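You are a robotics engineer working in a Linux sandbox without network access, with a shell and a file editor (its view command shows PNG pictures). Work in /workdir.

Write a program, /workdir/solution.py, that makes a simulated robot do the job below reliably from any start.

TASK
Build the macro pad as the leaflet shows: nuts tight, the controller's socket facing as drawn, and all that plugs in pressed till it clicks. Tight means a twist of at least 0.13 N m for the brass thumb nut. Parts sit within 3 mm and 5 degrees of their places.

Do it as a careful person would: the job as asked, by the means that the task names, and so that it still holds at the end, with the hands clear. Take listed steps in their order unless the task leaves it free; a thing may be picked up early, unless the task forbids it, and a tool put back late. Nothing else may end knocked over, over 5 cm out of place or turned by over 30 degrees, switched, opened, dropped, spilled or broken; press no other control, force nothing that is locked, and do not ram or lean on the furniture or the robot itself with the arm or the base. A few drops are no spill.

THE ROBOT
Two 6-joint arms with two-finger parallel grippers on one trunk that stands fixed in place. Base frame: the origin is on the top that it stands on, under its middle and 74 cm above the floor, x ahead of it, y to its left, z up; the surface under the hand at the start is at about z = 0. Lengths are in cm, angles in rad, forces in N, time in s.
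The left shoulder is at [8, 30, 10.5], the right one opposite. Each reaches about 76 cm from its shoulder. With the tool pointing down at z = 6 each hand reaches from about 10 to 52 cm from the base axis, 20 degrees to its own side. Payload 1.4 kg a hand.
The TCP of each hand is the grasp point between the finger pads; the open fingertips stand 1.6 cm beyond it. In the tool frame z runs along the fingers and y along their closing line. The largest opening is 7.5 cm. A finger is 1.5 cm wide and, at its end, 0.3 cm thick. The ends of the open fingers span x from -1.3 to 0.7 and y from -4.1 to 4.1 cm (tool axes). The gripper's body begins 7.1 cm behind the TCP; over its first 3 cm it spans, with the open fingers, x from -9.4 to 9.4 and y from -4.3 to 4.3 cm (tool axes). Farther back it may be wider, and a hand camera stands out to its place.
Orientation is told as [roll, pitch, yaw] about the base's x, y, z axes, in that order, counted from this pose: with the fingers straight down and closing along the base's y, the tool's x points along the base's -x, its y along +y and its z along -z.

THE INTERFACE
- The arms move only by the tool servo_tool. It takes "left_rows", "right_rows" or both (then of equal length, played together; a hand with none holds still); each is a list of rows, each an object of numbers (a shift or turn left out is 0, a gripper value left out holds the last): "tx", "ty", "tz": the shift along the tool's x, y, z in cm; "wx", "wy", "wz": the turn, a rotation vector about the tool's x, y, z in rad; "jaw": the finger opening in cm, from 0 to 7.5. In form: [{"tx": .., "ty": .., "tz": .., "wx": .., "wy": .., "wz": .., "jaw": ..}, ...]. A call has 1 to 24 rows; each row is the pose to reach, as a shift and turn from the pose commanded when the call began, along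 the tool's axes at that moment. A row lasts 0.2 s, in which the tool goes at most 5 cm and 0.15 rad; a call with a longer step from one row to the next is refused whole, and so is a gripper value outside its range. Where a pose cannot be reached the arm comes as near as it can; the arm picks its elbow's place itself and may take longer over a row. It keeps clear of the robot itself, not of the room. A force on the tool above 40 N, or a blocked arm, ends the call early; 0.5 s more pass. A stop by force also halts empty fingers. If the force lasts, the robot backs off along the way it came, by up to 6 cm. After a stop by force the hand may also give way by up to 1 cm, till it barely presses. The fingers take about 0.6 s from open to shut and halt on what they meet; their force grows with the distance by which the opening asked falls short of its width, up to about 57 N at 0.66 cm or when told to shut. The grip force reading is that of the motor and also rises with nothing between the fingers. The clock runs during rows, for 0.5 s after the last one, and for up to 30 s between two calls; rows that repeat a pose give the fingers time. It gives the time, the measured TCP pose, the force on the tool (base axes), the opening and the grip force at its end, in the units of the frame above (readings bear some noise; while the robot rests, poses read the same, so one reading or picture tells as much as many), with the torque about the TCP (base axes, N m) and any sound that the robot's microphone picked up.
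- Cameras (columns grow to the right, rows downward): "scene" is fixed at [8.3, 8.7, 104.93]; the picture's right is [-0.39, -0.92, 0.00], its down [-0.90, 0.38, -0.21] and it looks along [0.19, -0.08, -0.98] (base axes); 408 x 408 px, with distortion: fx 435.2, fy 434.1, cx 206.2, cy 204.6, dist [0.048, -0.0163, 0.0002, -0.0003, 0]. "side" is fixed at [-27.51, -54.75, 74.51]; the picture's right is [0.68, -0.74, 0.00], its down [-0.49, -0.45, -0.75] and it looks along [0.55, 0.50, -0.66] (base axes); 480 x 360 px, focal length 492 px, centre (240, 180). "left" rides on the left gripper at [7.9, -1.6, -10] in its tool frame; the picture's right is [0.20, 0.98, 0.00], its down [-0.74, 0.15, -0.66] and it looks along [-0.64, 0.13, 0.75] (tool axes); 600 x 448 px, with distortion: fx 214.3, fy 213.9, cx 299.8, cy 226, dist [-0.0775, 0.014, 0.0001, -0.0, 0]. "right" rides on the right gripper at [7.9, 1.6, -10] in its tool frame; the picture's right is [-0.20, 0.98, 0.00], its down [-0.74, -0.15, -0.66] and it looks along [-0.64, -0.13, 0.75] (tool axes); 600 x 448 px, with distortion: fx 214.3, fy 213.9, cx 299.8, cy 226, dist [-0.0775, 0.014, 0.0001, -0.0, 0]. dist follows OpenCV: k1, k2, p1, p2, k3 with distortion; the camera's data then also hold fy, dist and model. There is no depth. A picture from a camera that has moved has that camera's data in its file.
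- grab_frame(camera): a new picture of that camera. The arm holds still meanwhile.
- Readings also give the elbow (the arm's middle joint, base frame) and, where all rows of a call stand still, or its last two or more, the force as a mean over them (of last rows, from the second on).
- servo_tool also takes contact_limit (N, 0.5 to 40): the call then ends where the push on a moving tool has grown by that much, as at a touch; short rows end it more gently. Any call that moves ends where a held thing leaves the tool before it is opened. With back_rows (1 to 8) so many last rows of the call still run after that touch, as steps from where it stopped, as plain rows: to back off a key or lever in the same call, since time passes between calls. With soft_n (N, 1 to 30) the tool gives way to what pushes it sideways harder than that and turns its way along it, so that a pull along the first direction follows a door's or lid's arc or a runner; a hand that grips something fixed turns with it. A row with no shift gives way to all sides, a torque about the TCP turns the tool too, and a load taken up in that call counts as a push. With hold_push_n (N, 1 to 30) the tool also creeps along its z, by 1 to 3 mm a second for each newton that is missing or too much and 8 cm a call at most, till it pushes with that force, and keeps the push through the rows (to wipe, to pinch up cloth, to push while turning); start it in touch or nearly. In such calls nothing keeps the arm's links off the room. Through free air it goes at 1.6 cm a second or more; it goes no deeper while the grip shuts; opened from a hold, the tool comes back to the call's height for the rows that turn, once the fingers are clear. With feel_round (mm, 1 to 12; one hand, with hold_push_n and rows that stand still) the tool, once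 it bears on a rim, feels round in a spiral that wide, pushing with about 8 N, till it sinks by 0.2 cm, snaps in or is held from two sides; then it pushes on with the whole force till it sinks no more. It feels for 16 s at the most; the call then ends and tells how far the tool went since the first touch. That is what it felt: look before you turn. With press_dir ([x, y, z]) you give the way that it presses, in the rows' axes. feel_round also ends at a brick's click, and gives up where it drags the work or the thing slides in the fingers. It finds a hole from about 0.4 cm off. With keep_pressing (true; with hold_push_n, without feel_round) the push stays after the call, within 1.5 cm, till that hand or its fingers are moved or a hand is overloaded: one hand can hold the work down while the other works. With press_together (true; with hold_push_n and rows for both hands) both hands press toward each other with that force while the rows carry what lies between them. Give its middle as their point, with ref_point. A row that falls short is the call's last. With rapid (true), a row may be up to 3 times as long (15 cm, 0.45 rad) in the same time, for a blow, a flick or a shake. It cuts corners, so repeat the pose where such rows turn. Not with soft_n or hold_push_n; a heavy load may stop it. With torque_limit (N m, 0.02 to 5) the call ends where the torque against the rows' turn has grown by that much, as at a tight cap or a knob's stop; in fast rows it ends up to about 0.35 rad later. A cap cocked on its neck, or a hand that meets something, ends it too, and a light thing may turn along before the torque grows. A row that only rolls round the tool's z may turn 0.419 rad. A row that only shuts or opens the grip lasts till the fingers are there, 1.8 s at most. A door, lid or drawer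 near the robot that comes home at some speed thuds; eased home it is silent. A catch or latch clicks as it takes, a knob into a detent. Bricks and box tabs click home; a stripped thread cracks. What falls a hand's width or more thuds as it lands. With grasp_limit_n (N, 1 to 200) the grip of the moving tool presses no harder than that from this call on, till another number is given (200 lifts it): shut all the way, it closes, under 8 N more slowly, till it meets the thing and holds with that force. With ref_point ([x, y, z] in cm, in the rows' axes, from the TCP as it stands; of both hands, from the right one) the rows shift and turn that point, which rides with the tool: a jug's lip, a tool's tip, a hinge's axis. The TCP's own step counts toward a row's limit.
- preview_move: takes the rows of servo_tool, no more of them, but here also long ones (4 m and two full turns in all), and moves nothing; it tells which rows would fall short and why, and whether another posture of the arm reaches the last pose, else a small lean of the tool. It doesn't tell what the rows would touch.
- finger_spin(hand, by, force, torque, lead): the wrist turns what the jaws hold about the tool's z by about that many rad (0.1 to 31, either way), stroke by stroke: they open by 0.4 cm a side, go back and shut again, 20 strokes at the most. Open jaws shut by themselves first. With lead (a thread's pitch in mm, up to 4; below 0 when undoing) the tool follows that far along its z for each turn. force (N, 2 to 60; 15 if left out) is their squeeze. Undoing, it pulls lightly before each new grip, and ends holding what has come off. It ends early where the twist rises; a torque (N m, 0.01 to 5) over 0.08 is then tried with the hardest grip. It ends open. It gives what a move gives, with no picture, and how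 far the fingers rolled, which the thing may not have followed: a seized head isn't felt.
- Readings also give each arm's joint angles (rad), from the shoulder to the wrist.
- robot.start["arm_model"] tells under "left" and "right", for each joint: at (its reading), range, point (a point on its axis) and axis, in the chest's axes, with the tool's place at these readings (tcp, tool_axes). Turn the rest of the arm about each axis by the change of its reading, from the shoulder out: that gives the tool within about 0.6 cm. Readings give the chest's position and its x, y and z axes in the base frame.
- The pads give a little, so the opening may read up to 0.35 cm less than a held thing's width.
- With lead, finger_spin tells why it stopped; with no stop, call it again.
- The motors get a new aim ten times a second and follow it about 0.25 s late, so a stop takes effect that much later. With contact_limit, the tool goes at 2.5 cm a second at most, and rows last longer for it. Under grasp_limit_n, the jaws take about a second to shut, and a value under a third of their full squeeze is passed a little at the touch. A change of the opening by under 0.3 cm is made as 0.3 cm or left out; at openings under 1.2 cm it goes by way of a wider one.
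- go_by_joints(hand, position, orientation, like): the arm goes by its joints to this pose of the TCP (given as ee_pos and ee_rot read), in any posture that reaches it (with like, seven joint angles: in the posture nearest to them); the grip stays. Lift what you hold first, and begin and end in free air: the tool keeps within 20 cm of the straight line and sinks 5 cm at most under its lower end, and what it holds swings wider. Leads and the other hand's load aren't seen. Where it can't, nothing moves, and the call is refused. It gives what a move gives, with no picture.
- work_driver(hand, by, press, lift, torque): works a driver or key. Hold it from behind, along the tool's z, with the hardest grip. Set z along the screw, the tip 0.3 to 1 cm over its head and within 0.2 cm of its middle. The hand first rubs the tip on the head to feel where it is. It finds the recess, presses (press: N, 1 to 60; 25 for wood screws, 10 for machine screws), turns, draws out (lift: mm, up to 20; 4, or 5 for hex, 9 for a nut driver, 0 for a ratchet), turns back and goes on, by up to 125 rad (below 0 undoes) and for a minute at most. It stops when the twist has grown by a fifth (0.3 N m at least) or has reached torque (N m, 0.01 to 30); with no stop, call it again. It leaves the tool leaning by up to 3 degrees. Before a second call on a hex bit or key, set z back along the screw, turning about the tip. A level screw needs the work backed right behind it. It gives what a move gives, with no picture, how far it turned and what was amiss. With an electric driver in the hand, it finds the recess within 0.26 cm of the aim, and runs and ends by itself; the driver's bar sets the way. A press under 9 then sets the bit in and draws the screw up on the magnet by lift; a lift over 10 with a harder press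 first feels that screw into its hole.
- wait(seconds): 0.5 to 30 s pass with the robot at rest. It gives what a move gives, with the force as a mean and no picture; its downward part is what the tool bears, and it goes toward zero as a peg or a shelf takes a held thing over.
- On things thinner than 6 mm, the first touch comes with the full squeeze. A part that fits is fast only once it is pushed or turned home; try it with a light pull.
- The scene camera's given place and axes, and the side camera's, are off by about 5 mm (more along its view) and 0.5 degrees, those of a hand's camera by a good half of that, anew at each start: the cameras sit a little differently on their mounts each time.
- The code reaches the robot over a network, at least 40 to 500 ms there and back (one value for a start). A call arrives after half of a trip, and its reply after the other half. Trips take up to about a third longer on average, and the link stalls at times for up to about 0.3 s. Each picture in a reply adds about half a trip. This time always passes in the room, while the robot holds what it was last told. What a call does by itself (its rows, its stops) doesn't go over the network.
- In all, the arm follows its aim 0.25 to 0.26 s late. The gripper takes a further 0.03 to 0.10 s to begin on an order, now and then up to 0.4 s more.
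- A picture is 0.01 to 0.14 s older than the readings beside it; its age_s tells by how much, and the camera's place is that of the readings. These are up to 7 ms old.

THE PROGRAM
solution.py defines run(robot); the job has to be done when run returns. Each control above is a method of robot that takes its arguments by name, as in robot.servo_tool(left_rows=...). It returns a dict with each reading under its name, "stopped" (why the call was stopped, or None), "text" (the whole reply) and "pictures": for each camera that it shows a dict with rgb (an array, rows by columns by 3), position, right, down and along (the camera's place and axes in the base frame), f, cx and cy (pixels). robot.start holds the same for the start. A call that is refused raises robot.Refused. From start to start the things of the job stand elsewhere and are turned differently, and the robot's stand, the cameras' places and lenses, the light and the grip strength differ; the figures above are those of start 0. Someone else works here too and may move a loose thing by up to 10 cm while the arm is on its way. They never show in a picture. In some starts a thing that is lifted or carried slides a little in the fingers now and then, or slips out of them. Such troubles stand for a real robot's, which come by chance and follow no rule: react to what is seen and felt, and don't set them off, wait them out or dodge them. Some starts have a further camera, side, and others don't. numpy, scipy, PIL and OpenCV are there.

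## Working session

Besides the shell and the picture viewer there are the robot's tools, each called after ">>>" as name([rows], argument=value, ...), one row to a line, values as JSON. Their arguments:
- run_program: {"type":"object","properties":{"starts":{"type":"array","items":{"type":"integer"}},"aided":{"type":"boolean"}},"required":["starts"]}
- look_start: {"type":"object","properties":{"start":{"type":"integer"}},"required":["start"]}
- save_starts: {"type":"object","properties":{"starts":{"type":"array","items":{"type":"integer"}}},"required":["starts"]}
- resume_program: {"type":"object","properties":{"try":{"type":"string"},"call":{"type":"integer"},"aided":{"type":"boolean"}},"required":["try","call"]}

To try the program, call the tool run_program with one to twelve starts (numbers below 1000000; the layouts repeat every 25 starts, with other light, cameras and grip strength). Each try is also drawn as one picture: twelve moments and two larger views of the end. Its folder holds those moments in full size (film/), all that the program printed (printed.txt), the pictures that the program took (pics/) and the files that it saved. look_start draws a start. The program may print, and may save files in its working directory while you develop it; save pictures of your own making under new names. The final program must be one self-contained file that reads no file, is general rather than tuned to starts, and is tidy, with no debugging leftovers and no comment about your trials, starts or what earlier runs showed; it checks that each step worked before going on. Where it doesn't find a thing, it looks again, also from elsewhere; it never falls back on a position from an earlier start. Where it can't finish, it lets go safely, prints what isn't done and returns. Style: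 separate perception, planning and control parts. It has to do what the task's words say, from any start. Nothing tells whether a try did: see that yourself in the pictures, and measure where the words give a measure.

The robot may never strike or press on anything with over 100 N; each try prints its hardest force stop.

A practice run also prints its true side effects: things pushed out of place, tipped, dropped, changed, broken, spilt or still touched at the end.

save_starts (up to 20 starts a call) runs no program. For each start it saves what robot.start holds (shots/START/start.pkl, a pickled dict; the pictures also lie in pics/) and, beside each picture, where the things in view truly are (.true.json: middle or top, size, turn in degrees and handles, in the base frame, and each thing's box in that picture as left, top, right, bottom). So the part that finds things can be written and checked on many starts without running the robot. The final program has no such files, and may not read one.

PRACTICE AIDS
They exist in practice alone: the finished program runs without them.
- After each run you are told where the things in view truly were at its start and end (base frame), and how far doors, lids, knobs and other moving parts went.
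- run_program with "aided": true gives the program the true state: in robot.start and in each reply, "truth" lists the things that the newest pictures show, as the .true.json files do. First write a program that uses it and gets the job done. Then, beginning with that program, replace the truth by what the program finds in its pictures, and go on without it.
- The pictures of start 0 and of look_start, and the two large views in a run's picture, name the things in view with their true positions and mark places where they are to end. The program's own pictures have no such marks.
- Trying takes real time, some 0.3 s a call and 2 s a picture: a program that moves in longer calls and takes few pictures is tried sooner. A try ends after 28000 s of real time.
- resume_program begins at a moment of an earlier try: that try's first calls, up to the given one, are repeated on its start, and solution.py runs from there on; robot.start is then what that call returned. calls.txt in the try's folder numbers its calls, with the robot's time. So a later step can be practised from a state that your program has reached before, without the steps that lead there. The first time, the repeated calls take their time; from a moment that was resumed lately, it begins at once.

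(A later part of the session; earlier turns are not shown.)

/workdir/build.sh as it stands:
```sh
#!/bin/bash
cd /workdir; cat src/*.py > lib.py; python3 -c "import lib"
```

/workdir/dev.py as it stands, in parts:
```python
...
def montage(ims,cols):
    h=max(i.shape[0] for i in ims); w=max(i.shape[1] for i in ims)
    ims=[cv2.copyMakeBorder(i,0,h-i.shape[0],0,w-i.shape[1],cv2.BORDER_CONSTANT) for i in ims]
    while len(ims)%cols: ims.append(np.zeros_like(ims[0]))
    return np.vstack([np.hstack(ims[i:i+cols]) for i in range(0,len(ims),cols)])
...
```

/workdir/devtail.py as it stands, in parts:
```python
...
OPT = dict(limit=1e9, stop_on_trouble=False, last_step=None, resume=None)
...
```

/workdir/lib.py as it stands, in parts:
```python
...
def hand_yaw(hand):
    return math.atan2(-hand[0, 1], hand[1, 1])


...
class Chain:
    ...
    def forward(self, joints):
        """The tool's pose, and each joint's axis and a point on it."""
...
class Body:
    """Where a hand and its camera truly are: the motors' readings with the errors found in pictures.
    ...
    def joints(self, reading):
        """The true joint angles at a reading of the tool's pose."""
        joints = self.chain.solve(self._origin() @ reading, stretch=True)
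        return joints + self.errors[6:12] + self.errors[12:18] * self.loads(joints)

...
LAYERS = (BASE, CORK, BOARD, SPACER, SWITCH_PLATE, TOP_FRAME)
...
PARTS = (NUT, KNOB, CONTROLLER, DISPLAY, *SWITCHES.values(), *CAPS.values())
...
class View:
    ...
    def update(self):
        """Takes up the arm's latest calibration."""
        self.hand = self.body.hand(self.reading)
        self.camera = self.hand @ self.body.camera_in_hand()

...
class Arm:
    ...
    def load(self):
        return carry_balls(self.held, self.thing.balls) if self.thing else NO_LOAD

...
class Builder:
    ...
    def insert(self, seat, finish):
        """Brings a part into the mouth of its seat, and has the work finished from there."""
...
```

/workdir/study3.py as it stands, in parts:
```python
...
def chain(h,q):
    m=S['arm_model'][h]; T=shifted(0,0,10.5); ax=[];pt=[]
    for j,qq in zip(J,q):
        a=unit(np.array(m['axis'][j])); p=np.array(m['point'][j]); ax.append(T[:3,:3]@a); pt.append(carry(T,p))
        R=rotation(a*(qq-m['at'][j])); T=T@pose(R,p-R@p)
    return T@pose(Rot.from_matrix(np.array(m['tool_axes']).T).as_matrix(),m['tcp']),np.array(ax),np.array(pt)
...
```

>>> run_program(starts=[0,6,12], aided=true)

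```text
start 0: the program crashed; ended at 63 s after 33 calls; force stops 0; side effects: none; picture: runs/030_start0/film.png
truly, at the start (base frame, cm): macro pad base middle [16.6, -5.4, 1.6], turned 5.0 degrees; cork sheet middle [39.6, -8.0, 1.3], turned -90.0 degrees; green circuit board middle [28.8, -26.6, 2.4], turned -23.0 degrees; white spacer middle [39.1, -31.6, 1.3], turned -87.0 degrees; macro pad switch plate middle [24.5, 13.0, 1.4], turned -87.0 degrees; orange top frame middle [39.6, 15.5, 1.4], turned -90.0 degrees; brass thumb nut middle [46.7, -38.0, 0.7], turned -114.0 degrees; brass thumb nut middle [30.6, 11.4, 0.7], turned 44.0 degrees; blue controller board middle [28.1, -15.5, 0.6], turned -151.0 degrees; small display middle [7.1, 9.0, 0.5], turned 38.0 degrees; red key switch middle [46.5, -28.1, 0.8], turned 164.0 degrees; yellow key switch middle [21.0, -17.4, 0.8], turned 162.0 degrees; green key switch middle [31.6, 3.0, 0.8], turned -57.0 degrees; blue key switch middle [33.3, -10.3, 0.8], turned -74.0 degrees; red keycap middle [17.5, 5.0, 0.6], turned 142.0 degrees; yellow keycap middle [33.3, -2.3, 0.6], turned 136.0 degrees
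truly, at the end (base frame, cm): macro pad base middle [16.6, -5.4, 1.6], turned 5.0 degrees; cork sheet middle [39.6, -8.0, 1.3], turned -90.0 degrees; green circuit board middle [28.8, -26.6, 2.4], turned -23.0 degrees; white spacer middle [39.1, -31.6, 1.3], turned -87.0 degrees; macro pad switch plate middle [24.5, 13.0, 1.4], turned -87.0 degrees; orange top frame middle [39.6, 15.5, 1.4], turned -90.0 degrees; brass thumb nut middle [46.7, -38.0, 0.7], turned -114.0 degrees; brass thumb nut middle [30.6, 11.4, 0.7], turned 44.0 degrees; blue controller board middle [28.1, -15.5, 0.6], turned -151.0 degrees; small display middle [7.1, 9.0, 0.5], turned 38.0 degrees; red key switch middle [46.5, -28.1, 0.8], turned 164.0 degrees; yellow key switch middle [21.0, -17.4, 0.8], turned 162.0 degrees; green key switch middle [31.6, 3.0, 0.8], turned -57.0 degrees; blue key switch middle [33.3, -10.3, 0.8], turned -74.0 degrees; red keycap middle [17.5, 5.0, 0.6], turned 142.0 degrees; yellow keycap middle [33.3, -2.3, 0.6], turned 136.0 degrees
exception
Traceback (most recent call last):
  File "solution.py", line 2437, in run
    if D.step: checkpoint(f'step{D.step:02}')
               ~~~~~~~~~~^^^^^^^^^^^^^^^^^^^^
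  File "solution.py", line 2331, in checkpoint
    with gzip.open(name + '.pkl.gz', 'wb', 1) as f: Pk(f).dump(D.B)
                                                    ~~~~~~~~~~^^^^^
_pickle.PicklingError: Can't pickle <class '<run_path>.Builder'>: import of module '<run_path>' failed

During handling of the above exception, another exception occurred:

Traceback (most recent call last):
  File "solution.py", line 2443, in run
    except Exception: P('EXCEPTION', traceback.format_exc()); print('exception'); checkpoint('last')
                                                                                  ~~~~~~~~~~^^^^^^^^
  File "solution.py", line 2331, in checkpoint
    with gzip.open(name + '.pkl.gz', 'wb', 1) as f: Pk(f).dump(D.B)
                                                    ~~~~~~~~~~^^^^^
_pickle.PicklingError: Can't pickle <class '<run_path>.Builder'>: import of module '<run_path>' failed

start 6: the program crashed; ended at 125 s after 61 calls; force stops 0; side effects: none; picture: runs/030_start6/film.png
truly, at the start (base frame, cm): macro pad base middle [24.7, -17.6, 1.6], turned -93.0 degrees; cork sheet middle [39.6, -18.0, 1.3], turned -90.0 degrees; green circuit board middle [37.1, -34.0, 2.5], turned 61.0 degrees; white spacer middle [39.6, -41.5, 1.3], turned -90.0 degrees; macro pad switch plate middle [24.2, 5.5, 1.4], turned -90.0 degrees; orange top frame middle [39.6, 5.5, 1.4], turned -90.0 degrees; brass thumb nut middle [45.9, -50.6, 0.7], turned -139.0 degrees; brass thumb nut middle [33.4, -12.2, 0.7], turned -180.0 degrees; blue controller board middle [5.6, 13.1, 0.6], turned -7.0 degrees; small display middle [16.8, -43.3, 0.5], turned 117.0 degrees; red key switch middle [13.9, -14.3, 0.8], turned -61.0 degrees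; yellow key switch middle [50.1, -45.9, 0.8], turned 56.0 degrees; green key switch middle [44.8, -30.8, 0.8], turned -23.0 degrees; blue key switch middle [28.6, -47.7, 0.8], turned -36.0 degrees; red keycap middle [8.7, -3.4, 0.6], turned 95.0 degrees; yellow keycap middle [16.0, -10.6, 0.6], turned 178.0 degrees
truly, at the end (base frame, cm): macro pad base middle [24.7, -17.6, 1.6], turned -93.0 degrees; cork sheet middle [39.6, -18.0, 1.3], turned -90.0 degrees; green circuit board middle [37.1, -34.0, 2.5], turned 61.0 degrees; white spacer middle [39.6, -41.5, 1.3], turned -90.0 degrees; macro pad switch plate middle [24.2, 5.5, 1.4], turned -90.0 degrees; orange top frame middle [39.6, 5.5, 1.4], turned -90.0 degrees; brass thumb nut middle [45.9, -50.6, 0.7], turned -139.0 degrees; brass thumb nut middle [33.4, -12.2, 0.7], turned -180.0 degrees; blue controller board middle [5.6, 13.1, 0.6], turned -7.0 degrees; small display middle [16.8, -43.3, 0.5], turned 117.0 degrees; red key switch middle [13.9, -14.3, 0.8], turned -61.0 degrees; yellow key switch middle [50.1, -45.9, 0.8], turned 56.0 degrees; green key switch middle [44.8, -30.8, 0.8], turned -23.0 degrees; blue key switch middle [28.6, -47.7, 0.8], turned -36.0 degrees; red keycap middle [8.7, -3.4, 0.6], turned 95.0 degrees; yellow keycap middle [16.0, -10.6, 0.6], turned 178.0 degrees
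exception
Traceback (most recent call last):
  File "solution.py", line 2437, in run
    if D.step: checkpoint(f'step{D.step:02}')
               ~~~~~~~~~~^^^^^^^^^^^^^^^^^^^^
  File "solution.py", line 2331, in checkpoint
    with gzip.open(name + '.pkl.gz', 'wb', 1) as f: Pk(f).dump(D.B)
                                                    ~~~~~~~~~~^^^^^
_pickle.PicklingError: Can't pickle <class '<run_path>.Builder'>: import of module '<run_path>' failed

During handling of the above exception, another exception occurred:

Traceback (most recent call last):
  File "solution.py", line 2443, in run
    except Exception: P('EXCEPTION', traceback.format_exc()); print('exception'); checkpoint('last')
                                                                                  ~~~~~~~~~~^^^^^^^^
  File "solution.py", line 2331, in checkpoint
    with gzip.open(name + '.pkl.gz', 'wb', 1) as f: Pk(f).dump(D.B)
                                                    ~~~~~~~~~~^^^^^
_pickle.PicklingError: Can't pickle <class '<run_path>.Builder'>: import of module '<run_path>' failed

start 12: the program crashed; ended at 71 s after 35 calls; force stops 0; side effects: none; picture: runs/030_start12/film.png
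truly, at the start (base frame, cm): macro pad base middle [23.3, -21.1, 1.6], turned -94.0 degrees; cork sheet middle [37.9, -17.9, 1.3], turned -94.0 degrees; green circuit board middle [20.6, -40.8, 1.1], turned -15.0 degrees; white spacer middle [39.6, -41.5, 1.3], turned -90.0 degrees; macro pad switch plate middle [25.9, 5.5, 1.4], turned -93.0 degrees; orange top frame middle [39.0, 4.8, 1.4], turned -94.0 degrees; brass thumb nut middle [33.3, -52.8, 0.7], turned -49.0 degrees; brass thumb nut middle [53.6, 3.1, 0.7], turned -166.0 degrees; blue controller board middle [31.1, -14.9, 0.6], turned -28.0 degrees; small display middle [10.3, 2.8, 0.5], turned -77.0 degrees; red key switch middle [6.6, -16.7, 0.8], turned 135.0 degrees; green key switch middle [46.6, -0.2, 0.8], turned -54.0 degrees; blue key switch middle [29.2, -50.3, 0.8], turned 29.0 degrees; red keycap middle [31.2, -23.3, 0.6], turned 169.0 degrees; yellow keycap middle [49.8, 4.0, 0.6], turned -80.0 degrees; green keycap middle [12.0, -7.8, 0.6], turned 2.0 degrees
truly, at the end (base frame, cm): macro pad base middle [23.3, -21.1, 1.6], turned -94.0 degrees; cork sheet middle [37.9, -17.9, 1.3], turned -94.0 degrees; green circuit board middle [20.6, -40.8, 1.1], turned -15.0 degrees; white spacer middle [39.6, -41.5, 1.3], turned -90.0 degrees; macro pad switch plate middle [25.9, 5.5, 1.4], turned -93.0 degrees; orange top frame middle [39.0, 4.8, 1.4], turned -94.0 degrees; brass thumb nut middle [33.3, -52.8, 0.7], turned -49.0 degrees; brass thumb nut middle [53.6, 3.1, 0.7], turned -166.0 degrees; blue controller board middle [31.1, -14.9, 0.6], turned -28.0 degrees; small display middle [10.3, 2.8, 0.5], turned -77.0 degrees; red key switch middle [6.6, -16.7, 0.8], turned 135.0 degrees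; yellow key switch middle [22.6, -49.5, 0.8], turned -178.0 degrees; green key switch middle [46.6, -0.2, 0.8], turned -54.0 degrees; blue key switch middle [29.2, -50.3, 0.8], turned 29.0 degrees; red keycap middle [31.2, -23.3, 0.6], turned 169.0 degrees; yellow keycap middle [49.8, 4.0, 0.6], turned -80.0 degrees
exception
Traceback (most recent call last):
  File "solution.py", line 2437, in run
    if D.step: checkpoint(f'step{D.step:02}')
               ~~~~~~~~~~^^^^^^^^^^^^^^^^^^^^
  File "solution.py", line 2331, in checkpoint
    with gzip.open(name + '.pkl.gz', 'wb', 1) as f: Pk(f).dump(D.B)
                                                    ~~~~~~~~~~^^^^^
_pickle.PicklingError: Can't pickle <class '<run_path>.Builder'>: import of module '<run_path>' failed

During handling of the above exception, another exception occurred:

Traceback (most recent call last):
  File "solution.py", line 2443, in run
    except Exception: P('EXCEPTION', traceback.format_exc()); print('exception'); checkpoint('last')
                                                                                  ~~~~~~~~~~^^^^^^^^
  File "solution.py", line 2331, in checkpoint
    with gzip.open(name + '.pkl.gz', 'wb', 1) as f: Pk(f).dump(D.B)
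                                                    ~~~~~~~~~~^^^^^
_pickle.PicklingError: Can't pickle <class '<run_path>.Builder'>: import of module '<run_path>' failed
```

```bash
cd /workdir; ls -d runs/03*; cat runs/030_start0/log.txt | cut -c1-250
```

```text
runs/030_start0
runs/030_start12
runs/030_start6
   0.0 c0 ===== 0 look round (real 0 s, cpu 0)
  62.6 c33 tour 18 views
  62.6 c33 table -45.0 30 leaflet 50.0
  62.6 c33 plates top  [39.76 15.58  1.5 ] y90 t0.1 n6; swit [24.58 13.07  1.51] y-87 t0.2 n9; circ [ 28.96 -26.66   1.4 ] y-23 t0.7 n11; spac [ 39.17 -31.63   1.4 ] y93 t0.0 n10; cork [39.74 -8.    1.38] y90 t0.2 n7; base [16.71 -5.37  0.88] y5 t0.1
  62.6 c33 finds yellow keycap 0.96 [33. -2.]; green switch 0.96 [32.  3.]; knob 0.95 [ 15. -13.]; yellow switch 0.95 [ 21. -17.]; red keycap 0.95 [18.  5.]; red switch 0.94 [ 47. -28.]; blue keycap 0.94 [33. 16.]; green keycap 0.90 [46.  2.]; displa
  62.6 c33 ===== 1 set up the base (real 89 s, cpu 16)
  62.6 c33 EXCEPTION Traceback (most recent call last):
  File "solution.py", line 2437, in run
    if D.step: checkpoint(f'step{D.step:02}')
               ~~~~~~~~~~^^^^^^^^^^^^^^^^^^^^
  File "solution.py", line 2331, in checkpoint
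    with gzip.open(name + '.pkl.gz', 'wb', 1) as f: Pk(f).dump(D.B)
                                                    ~~~~~~~~~~^^^^^
_pickle.PicklingError: Can't pickle <class '<run_path>.Builder'>: import of module '<run_path>' failed
```

```bash
cd /workdir; head -8 runs/030_start6/log.txt | cut -c1-400; grep -n "" runs/030_start6/calls.txt | sed -n 20,34p | cut -c1-200
cat > mkdev.sh <<'EOF'
#!/bin/bash
# ./mkdev.sh "limit=600, stop_on_trouble=True"
cd /workdir; ./build.sh || exit 1; d=/workdir/snap/$(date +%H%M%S); mkdir -p $d
(cat lib.py; sed "s|^#OPTIONS|OPT.update($1)|" devtail.py) > $d/prog.py
echo "import sys; sys.path.insert(0,'$d')
from prog import run" > solution.py; rm -f tmp/stop; cd tmp; python3 -c "import sys; sys.path.insert(0,'..'); import solution"
EOF
```

```text
   0.0 c0 ===== 0 look round (real 0 s, cpu 0)
  25.7 c12    ! ['the right forearm leant on something, up to 7 N']
  27.7 c14    ! ['the right forearm leant on something, up to 18 N', 'stops so far: 1', 'stopped in row 5 (right hand): the arm was blocked; the commanded pose is now the measured one']
  27.7 c14 TROUBLE stopped in row 5 (right hand): the arm was blocked; the commanded pose is now the measured one ['attempt', 'survey', 'tour', 'follow', 'play']
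  31.5 c15    ! ['stops so far: 1']
  36.4 c17    ! ['stops so far: 1']
  39.8 c19    ! ['stops so far: 1']
  42.7 c21    ! ['stops so far: 1']
20:20 40.0 s grab_frame
21:21 42.7 s servo_tool
22:22 42.9 s grab_frame
23:23 46.8 s servo_tool
24:24 47.0 s grab_frame
25:25 50.3 s servo_tool
26:26 51.8 s servo_tool
27:27 55.1 s servo_tool
28:28 55.4 s grab_frame
29:29 60.5 s servo_tool
30:30 60.7 s grab_frame
31:31 64.0 s servo_tool
32:32 64.2 s grab_frame
33:33 68.9 s servo_tool
34:34 69.1 s grab_frame
```

```bash
cd /workdir; cat > rec.py <<'EOF'
from lib import *
from dev import *
np.set_printoptions(suppress=True,linewidth=200,precision=2)
NAMED={t.name:t for t in LAYERS+PARTS}
def recs(run):
    f=open(glob.glob(f'/workdir/runs/{run}')[0]+'/recs.pkl','rb'); o=[]
    while True:
        try: o.append(pickle.load(f))
        except Exception: return o
def start(s): return pickle.load(open(f'/workdir/shots/{s%25}/start.pkl','rb'))
EOF
cat > t.py <<'EOF'
from rec import *
R=recs('030_start6'); st=start(6); B={s:Body(s,st) for s in('left','right')}
for r in R[:9]:
    b=B[r['side']]; j=b.joints(r['reading']); pts=b.chain.forward(j)[2]
    print(r['call'],r['side'],r['reading'][:3,3],round(hand_yaw(r['reading']),2),j,'elbow',pts[2],'knuckle',pts[3])
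EOF
python3 t.py; sed -n 9,16p runs/030_start6/calls.txt; ls runs/030_start6/pics | head -20; ls runs/030_start6/film
```

```text
2 left [25.14 14.04 11.48] 1.0 [ 0.36 -0.04  1.97  1.28  1.33  1.35] elbow [ 6.81 29.68 36.87] knuckle [30.24 20.82 33.89]
4 left [18.49  8.24 11.54] -0.19 [0.84 0.2  1.71 1.42 1.42 0.64] elbow [10.86 24.53 36.35] knuckle [27.58  5.8  33.88]
6 left [25.05 13.92 11.44] -1.55 [ 0.91  0.22  1.7   1.44  1.73 -0.62] elbow [10.77 23.88 36.26] knuckle [26.22  4.12 33.58]
8 left [18.64  8.42 11.5 ] -2.75 [ 1.37 -0.06  1.98  1.26  1.81 -1.37] elbow [ 6.09 29.49 36.85] knuckle [10.98  4.92 33.93]
10 left [22.46  1.25 11.62] -1.91 [ 1.15  0.34  1.47  1.33  1.58 -0.76] elbow [10.41 20.24 35.42] knuckle [20.81 -2.74 35.65]
13 right [ 25.49 -45.33  11.67] -1.52 [-0.87  0.21  1.69  1.45  1.42  0.63] elbow [ 10.88 -35.81  36.3 ] knuckle [ 27.07 -55.    33.87]
16 left [21.22 10.34 11.35] 0.78 [ 0.58 -0.05  1.98  1.27  1.33  1.35] elbow [ 6.62 29.58 36.86] knuckle [27.6  15.92 33.76]
18 left [26.62 16.03 11.68] -1.42 [ 0.79  0.22  1.69  1.44  1.71 -0.61] elbow [11.38 24.55 36.28] knuckle [29.03  6.68 33.94]
20 left [21.1  10.17 11.53] -2.62 [ 1.26 -0.05  1.98  1.27  1.82 -1.36] elbow [ 6.17 29.45 36.85] knuckle [13.91  5.63 33.92]
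9 16.4 s servo_tool
10 16.6 s grab_frame
11 22.0 s servo_tool
12 25.7 s servo_tool
13 25.9 s grab_frame
14 27.7 s servo_tool
15 31.5 s servo_tool
16 31.7 s grab_frame
000_left.json
000_left.png
000_right.json
000_right.png
000_scene.json
000_scene.png
000_side.json
000_side.png
002_left.json
002_left.png
005_left.json
005_left.png
007_left.json
007_left.png
010_left.json
010_left.png
012_left.json
012_left.png
016_right.json
016_right.png
00_0s.png
01_13s.png
02_22s.png
03_36s.png
04_50s.png
05_60s.png
06_69s.png
07_85s.png
08_98s.png
09_111s.png
10_118s.png
11_125s.png
```

View /workdir/runs/030_start6/film.png

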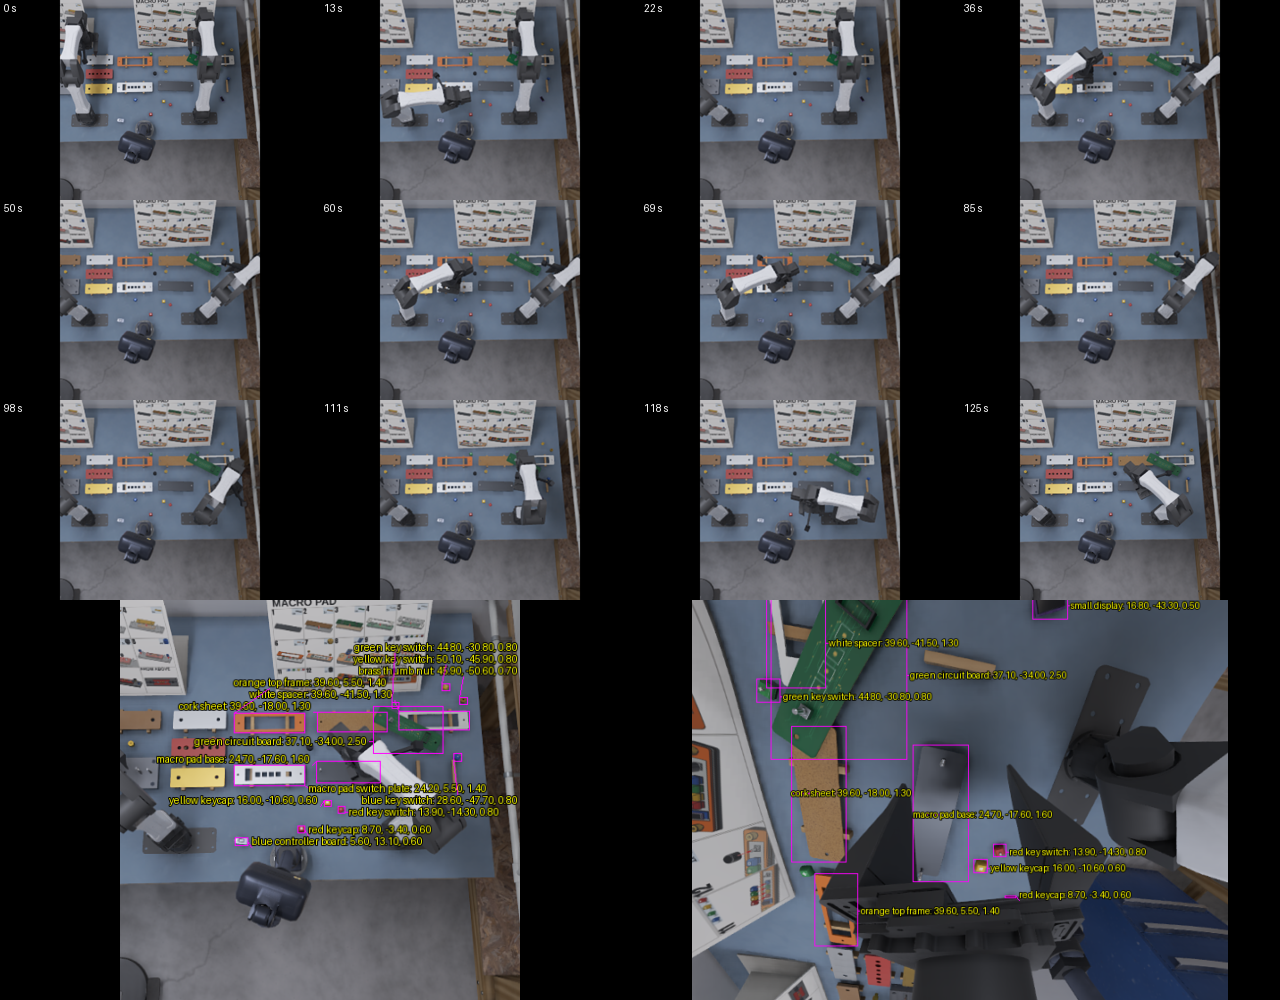

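```bash
cd /workdir; cat > t.py <<'EOF'
from rec import *
ims=[]
for f in ('runs/030_start6/film/03_36s.png','runs/030_start6/pics/016_right.png','runs/030_start6/pics/000_side.png','runs/030_start6/pics/000_right.png'):
    im=cv2.imread(f); print(im.shape); ims.append(cv2.resize(im,None,fx=520/im.shape[0],fy=520/im.shape[0],interpolation=cv2.INTER_CUBIC))
cv2.imwrite('v/a.png',montage(ims,2))
EOF
python3 t.py; grep -l "leant" runs/*/printed.txt runs/*/log.txt runs/*/calls.txt 2>/dev/null; grep -c leant runs/030*/log.txt
```

```text
(400, 640, 3)
(448, 600, 3)
(360, 480, 3)
(448, 600, 3)
runs/030_start6/log.txt
runs/030_start0/log.txt:0
runs/030_start12/log.txt:0
runs/030_start6/log.txt:3
```

View /workdir/v/a.png

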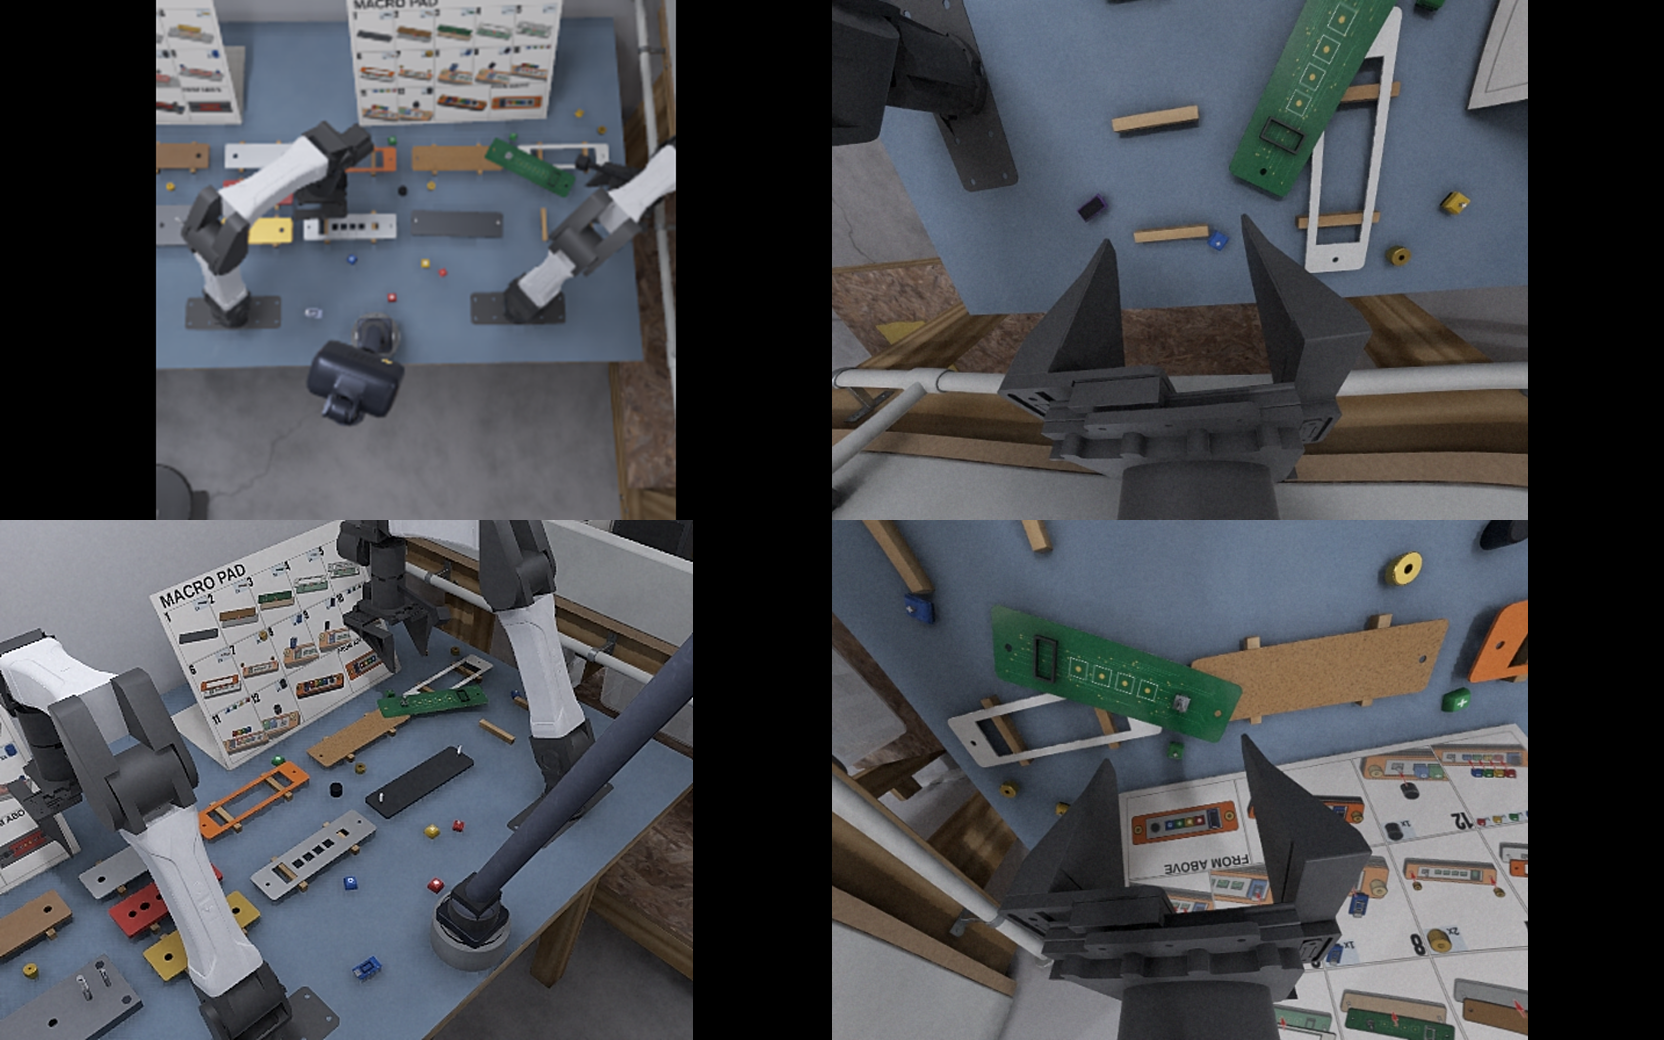

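```bash
cd /workdir; ls; wc -l src/*; cat build.sh mkdev.sh; cat devtail.py
```

```text
__pycache__
build.sh
col.py
dev.py
devtail.py
ed.py
fing.py
harness.py
leaf.py
lib.py
mkdev.sh
pics
prep.py
rec.py
runs
shots
show.py
solution.py
src
src_old4
start0
study1.py
study2.py
study3.py
t.py
t2.py
tab.py
tmp
toff.py
tpa.py
tparts.py
tpb.py
tpc.py
tplan.py
v
    10 src/00_head.py
   100 src/10_geometry.py
   161 src/20_kinematics.py
   171 src/25_kit.py
   246 src/30_view.py
   185 src/32_plates.py
    92 src/33_parts.py
   131 src/34_atlas.py
   214 src/40_scene.py
   186 src/50_room.py
   272 src/55_grasps.py
   117 src/60_arm.py
   173 src/65_handler.py
   240 src/70_job.py
  2298 total
#!/bin/bash
cd /workdir; cat src/*.py > lib.py; python3 -c "import lib"
#!/bin/bash
# ./mkdev.sh "limit=600, stop_on_trouble=True"
cd /workdir; ./build.sh || exit 1; d=/workdir/snap/$(date +%H%M%S); mkdir -p $d
(cat lib.py; sed "s|^#OPTIONS|OPT.update($1)|" devtail.py) > $d/prog.py
echo "import sys; sys.path.insert(0,'$d')
from prog import run" > solution.py; rm -f tmp/stop; cd tmp; python3 -c "import sys; sys.path.insert(0,'..'); import solution"

# ------------------------------------------------ development wrappers (not part of the final program)
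import pickle, time, traceback, os, json, gzip, copy
np.set_printoptions(suppress=True, linewidth=200, precision=2, floatmode='maxprec')
OPT = dict(limit=1e9, stop_on_trouble=False, last_step=None, resume=None)
#OPTIONS
class D: t0 = time.time(); t = 0; calls = 0; truth = []; reply = {}; log = open('log.txt', 'w', buffering=1); step = 0; B = None; recs = open('recs.pkl', 'wb')
class Enough(BaseException): pass
def P(*a): print(f"{D.t:6.1f} c{D.calls}", *a, file=D.log)
def deg(t): return t * [1, 1, 1, 57.3, 57.3, 57.3]
def show(f): return f"{f[:3,3]} y{np.degrees(yaw_of(f)):.0f} t{np.degrees(tilt_of(f)):.1f}"
TN = {'base': 'macro pad base', 'circuit board': 'green circuit board', 'spacer': 'white spacer', 'switch plate': 'macro pad switch plate', 'top frame': 'orange top frame', 'controller': 'blue controller board'}
def true_of(thing, near):
    n = TN.get(thing.name, thing.name.replace(' switch', ' key switch'))
    c = [t for t in D.truth if n in t['name']]
    if not c: return 'true ?'
    t = min(c, key=lambda t: norm(np.array(t['centre']) - near[:3, 3]))
    mid = (thing.corners[:, 2].min() * (thing in LAYERS) + max(thing.top, 1.5 * ('switch' in thing.name and thing not in LAYERS), 1.2 * (thing is CONTROLLER))) / 2
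    d = np.array(t['centre']) - carry(near, [0, 0, mid])
    return f"true-bel {d} dy{wrapped(t['yaw'] - np.degrees(yaw_of(near)), 360 / (thing.turns or 3600)):.0f} tilt{t['tilt']}"
NAMED = {t.name: t for t in LAYERS + PARTS}
class Pk(pickle.Pickler):
    def persistent_id(self, o):
        if isinstance(o, (Plate, Part)): return o.name
        if isinstance(o, Spy): return 'robot'
    def reducer_override(self, o):
        if isinstance(o, View):
            d = {k: v for k, v in vars(o).items() if k not in ('rgb', 'tones', 'clearance')}
            if 'raw' in d and all(o is not v for v in D.B.scene.views[-1:]): d['bare'] = o.bare; d.pop('raw'); d.pop('free')
            return View.__new__, (View,), d
        return NotImplemented
def checkpoint(name):
    with gzip.open(name + '.pkl.gz', 'wb', 1) as f: Pk(f).dump(D.B)
def load_checkpoint(path, robot):
    class U(pickle.Unpickler):
        def persistent_load(self, k): return robot if k == 'robot' else NAMED[k]
        def find_class(self, m, n): return globals()[n] if n.split('.')[0] in globals() and isinstance(globals().get(n), type) else super().find_class(m, n)
    return U(gzip.open(path)).load()
class Spy:
    def __init__(s, r): s.r, s.start, s.Refused = r, r.start, r.Refused
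    def __getattr__(s, name):
        def call(**k):
            if time.time() - D.t0 > OPT['limit'] or os.path.exists('/workdir/tmp/stop'): raise Enough()
            r = getattr(s.r, name)(**k); D.calls += 1; D.t = r.get('t', D.t); D.truth = r.get('truth') or D.truth
            if name != 'grab_frame':
                D.reply = r; x = [l for l in r['text'].split('\n') if l and not l.startswith(('left', 'right', 'chest', 't:'))]
                if x: P('   !', x)
            return r
        return call
def wrap(owner, name):
    def deco(f):
        old = owner[name] if isinstance(owner, dict) else getattr(owner, name)
        new = lambda *a, **k: f(old, *a, **k)
        owner.__setitem__(name, new) if isinstance(owner, dict) else setattr(owner, name, new)
    return deco
G = globals()
def feel(arm): return f"w{arm.opening} gf{D.reply.get(arm.side+'_finger_force')} F{D.reply.get(arm.side+'_contact_force')}"
@wrap(Trouble, '__init__')
def _(old, self, *a):
    old(self, *a); P('TROUBLE', *a, [f.name for f in traceback.extract_stack() if f.name not in ('_', '<lambda>', 'run')][-5:])
    for arm in D.B.handler.arms:
        if arm.thing: P('   held', show(arm.hand @ arm.held), true_of(arm.thing, arm.hand @ arm.held), feel(arm))
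    if OPT['stop_on_trouble']: raise Enough()
@wrap(Arm, 'look')
def _(old, arm):
    v = old(arm); S = D.B.scene
    pickle.dump(dict(call=D.calls, side=arm.side, reading=arm.reading, opening=arm.opening, errors=arm.body.errors.copy(), mount=arm.body.mount, balls=v.robot_balls, table=v.table,
                     thing=arm.thing and arm.thing.name, held=arm.held, top=S.top and S.top.name, pad=S.pad if S.top in S.marks else None, truth=D.truth, step=D.step,
                     where=[f.name for f in traceback.extract_stack() if f.name not in ('_', '<lambda>', 'look')][-1]), D.recs); D.recs.flush()
    return v
@wrap(Handler, 'tour')
def _(old, *a, **k):
    v = old(*a, **k); P('tour', len(v), 'views'); return v
@wrap(Scene, 'take_stock')
def _(old, S, views):
    old(S, views); P('table', S.table_end, round(S.kit_end), 'leaflet', S.leaflets[S.leaflets[:, 1] < S.kit_end, 0].min())
    P('plates', *[f"{p.name[:4]} {show(m.frame)} n{len(m.sightings)};" for p, m in S.marks.items()])
    P('finds', *[f"{f.part.name} {f.score:.2f} {f.frame[:2,3].round(0)};" for f in S.finds])
@wrap(Scene, 'search')
def _(old, S, thing, views, near):
    old(S, thing, views, near); f = S.whereabouts(thing); P('search', thing.name, len(views), 'views:', None if f is None else show(f) + ' ' + true_of(thing, f))
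@wrap(Scene, 'confirm')
def _(old, S, thing, frame, view):
    f = old(S, thing, frame, view)
    P('  confirm', 'NO ' + true_of(thing, frame) if f is None else f"{deg(twist_of(inverse(frame) @ f))} {true_of(thing, f)}", [round(x.score, 2) for x in S.finds if x.part is thing]); return f
@wrap(Handler, 'take')
def _(old, H, thing, frame, m):
    g = m.grasp; P('take', thing.name, show(frame), m.body.side, f"cost {m.cost:.1f} yaw {np.degrees(g.yaw):.0f} at {g.hand[:3,3]} pitch {np.degrees(math.acos(min(-g.hand[2,2],1))):.0f} fit={g.fitting} touch={g.touching}")
    arm = old(H, thing, frame, m)
    if arm: P('  taken', feel(arm), 'held', deg(twist_of(g.hand @ arm.held)), true_of(thing, arm.hand @ arm.held))
    return arm
@wrap(Handler, 'put_down')
def _(old, H, arm, place):
    t = arm.thing; P('put', t.name, show(place)); old(H, arm, place); f = H.scene.marks[t].frame if t in LAYERS else H.scene.finds[-1].frame; P('  put', show(f), true_of(t, f))
@wrap(Fit, '__init__')
def _(old, f, *a):
    old(f, *a); D.fit = f
@wrap(G, 'in_hand')
def _(old, view, thing, guess):
    r = old(view, thing, guess); f = D.fit; P('  in hand', 'ok' if r is not None else 'NO', f"{f.agreeing}/{f.shown}", deg(twist_of(view.hand) * 0 + np.r_[view.hand[:3, :3].T @ (f.frame - guess)[:3, 3], view.hand[:3, :3].T @ turn_vector(f.frame @ inverse(guess))]), true_of(thing, guess if r is None else r)); return r
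@wrap(Scene, 'pad_in')
def _(old, S, view):
    was = S.pad; r = old(S, view); f = D.fit; P('  pad', f"{f.agreeing}/{f.shown} good={f.good}", 'NO' if r is None else deg(twist_of(inverse(was) @ r))[[0, 1, 2, 5]]); return r
@wrap(Scene, 'note_laid')
def _(old, S, plate, frame, pad, view):
    r = old(S, plate, frame, pad, view); f = D.fit; P('  laid', r, f"{f.agreeing}/{f.shown}", deg(twist_of(inverse(frame) @ f.frame)), true_of(plate, frame)); return r
@wrap(Builder, 'thread')
def _(old, B, arm, target, across):
    r = old(B, arm, target, across); P('  thread', r is not None, across, deg(twist_of(inverse(B.scene.pad @ target) @ arm.hand @ arm.held)), feel(arm)); return r
@wrap(Fitter, 'touch_rim')
def _(old, F, across):
    h = F.arm.held; old(F, across); P('  rim', F.offset(), 'held moved', (F.arm.held - h)[:3, 3], feel(F.arm), true_of(F.seat.part, F.arm.hand @ F.arm.held), f"yaw {np.degrees(wrapped(hand_yaw(F.arm.hand) - yaw_of(F.pad))):.0f}")
@wrap(Fitter, 'seek')
def _(old, F, search, hops):
    D.hops = []; D.F = F; r = old(F, search, hops); D.F = None; P('  seek', r, len(D.hops), *D.hops); return r
@wrap(Arm, 'nudge')
def _(old, arm, s):
    old(arm, s)
    if getattr(D, 'F', None): D.hops.append(D.F.offset())
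@wrap(Fitter, 'press_home')
def _(old, F):
    r = old(F); P('  home', r, F.offset(), feel(F.arm), true_of(F.seat.part, F.arm.hand @ F.arm.held)); return r
@wrap(Arm, 'twirl')
def _(old, arm, place, yaw, jaw, step, **k):
    y = hand_yaw(arm.hand); r = old(arm, place, yaw, jaw, step, **k)
    if k != {'rapid': True}:
        n = sorted((t for t in D.truth if 'nut' in t['name']), key=lambda t: norm(np.array(t['centre']) - place))[:1]
        P('  twirl', r, k.get('torque_limit'), f"{wrapped(hand_yaw(arm.hand) - y):.2f}", arm.hand[:3, 3] - place, feel(arm), 'Tz', D.reply[arm.side + '_torque'][2], [(t['centre'][2], t['yaw']) for t in n])
    return r
def run(robot):
    spy = Spy(robot); first = 0
    try:
        if OPT['resume']:
            D.B = B = load_checkpoint(OPT['resume'], spy); first = int(OPT['resume'].split('step')[-1][:2]); r = spy.wait(seconds=.5)
            for arm in B.handler.arms: arm._note(r)
        else: D.B = B = Builder(spy)
        for D.step, (name, step, args) in list(enumerate(B.steps()))[first:]:
            P(f"===== {D.step} {name} (real {time.time() - D.t0:.0f} s, cpu {time.process_time():.0f})")
            if D.step: checkpoint(f'step{D.step:02}')
            if B.attempt(step, args): P('GAVE UP'); print('gave up', name); break
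            if D.step == OPT['last_step']: break
        else: P('DONE'); print('done')
        B.attempt(B.withdraw, ())
    except Enough: P('ENOUGH'); checkpoint('last')
    except Exception: P('EXCEPTION', traceback.format_exc()); print('exception'); checkpoint('last')
    P(f"end real {time.time() - D.t0:.0f} s")
```

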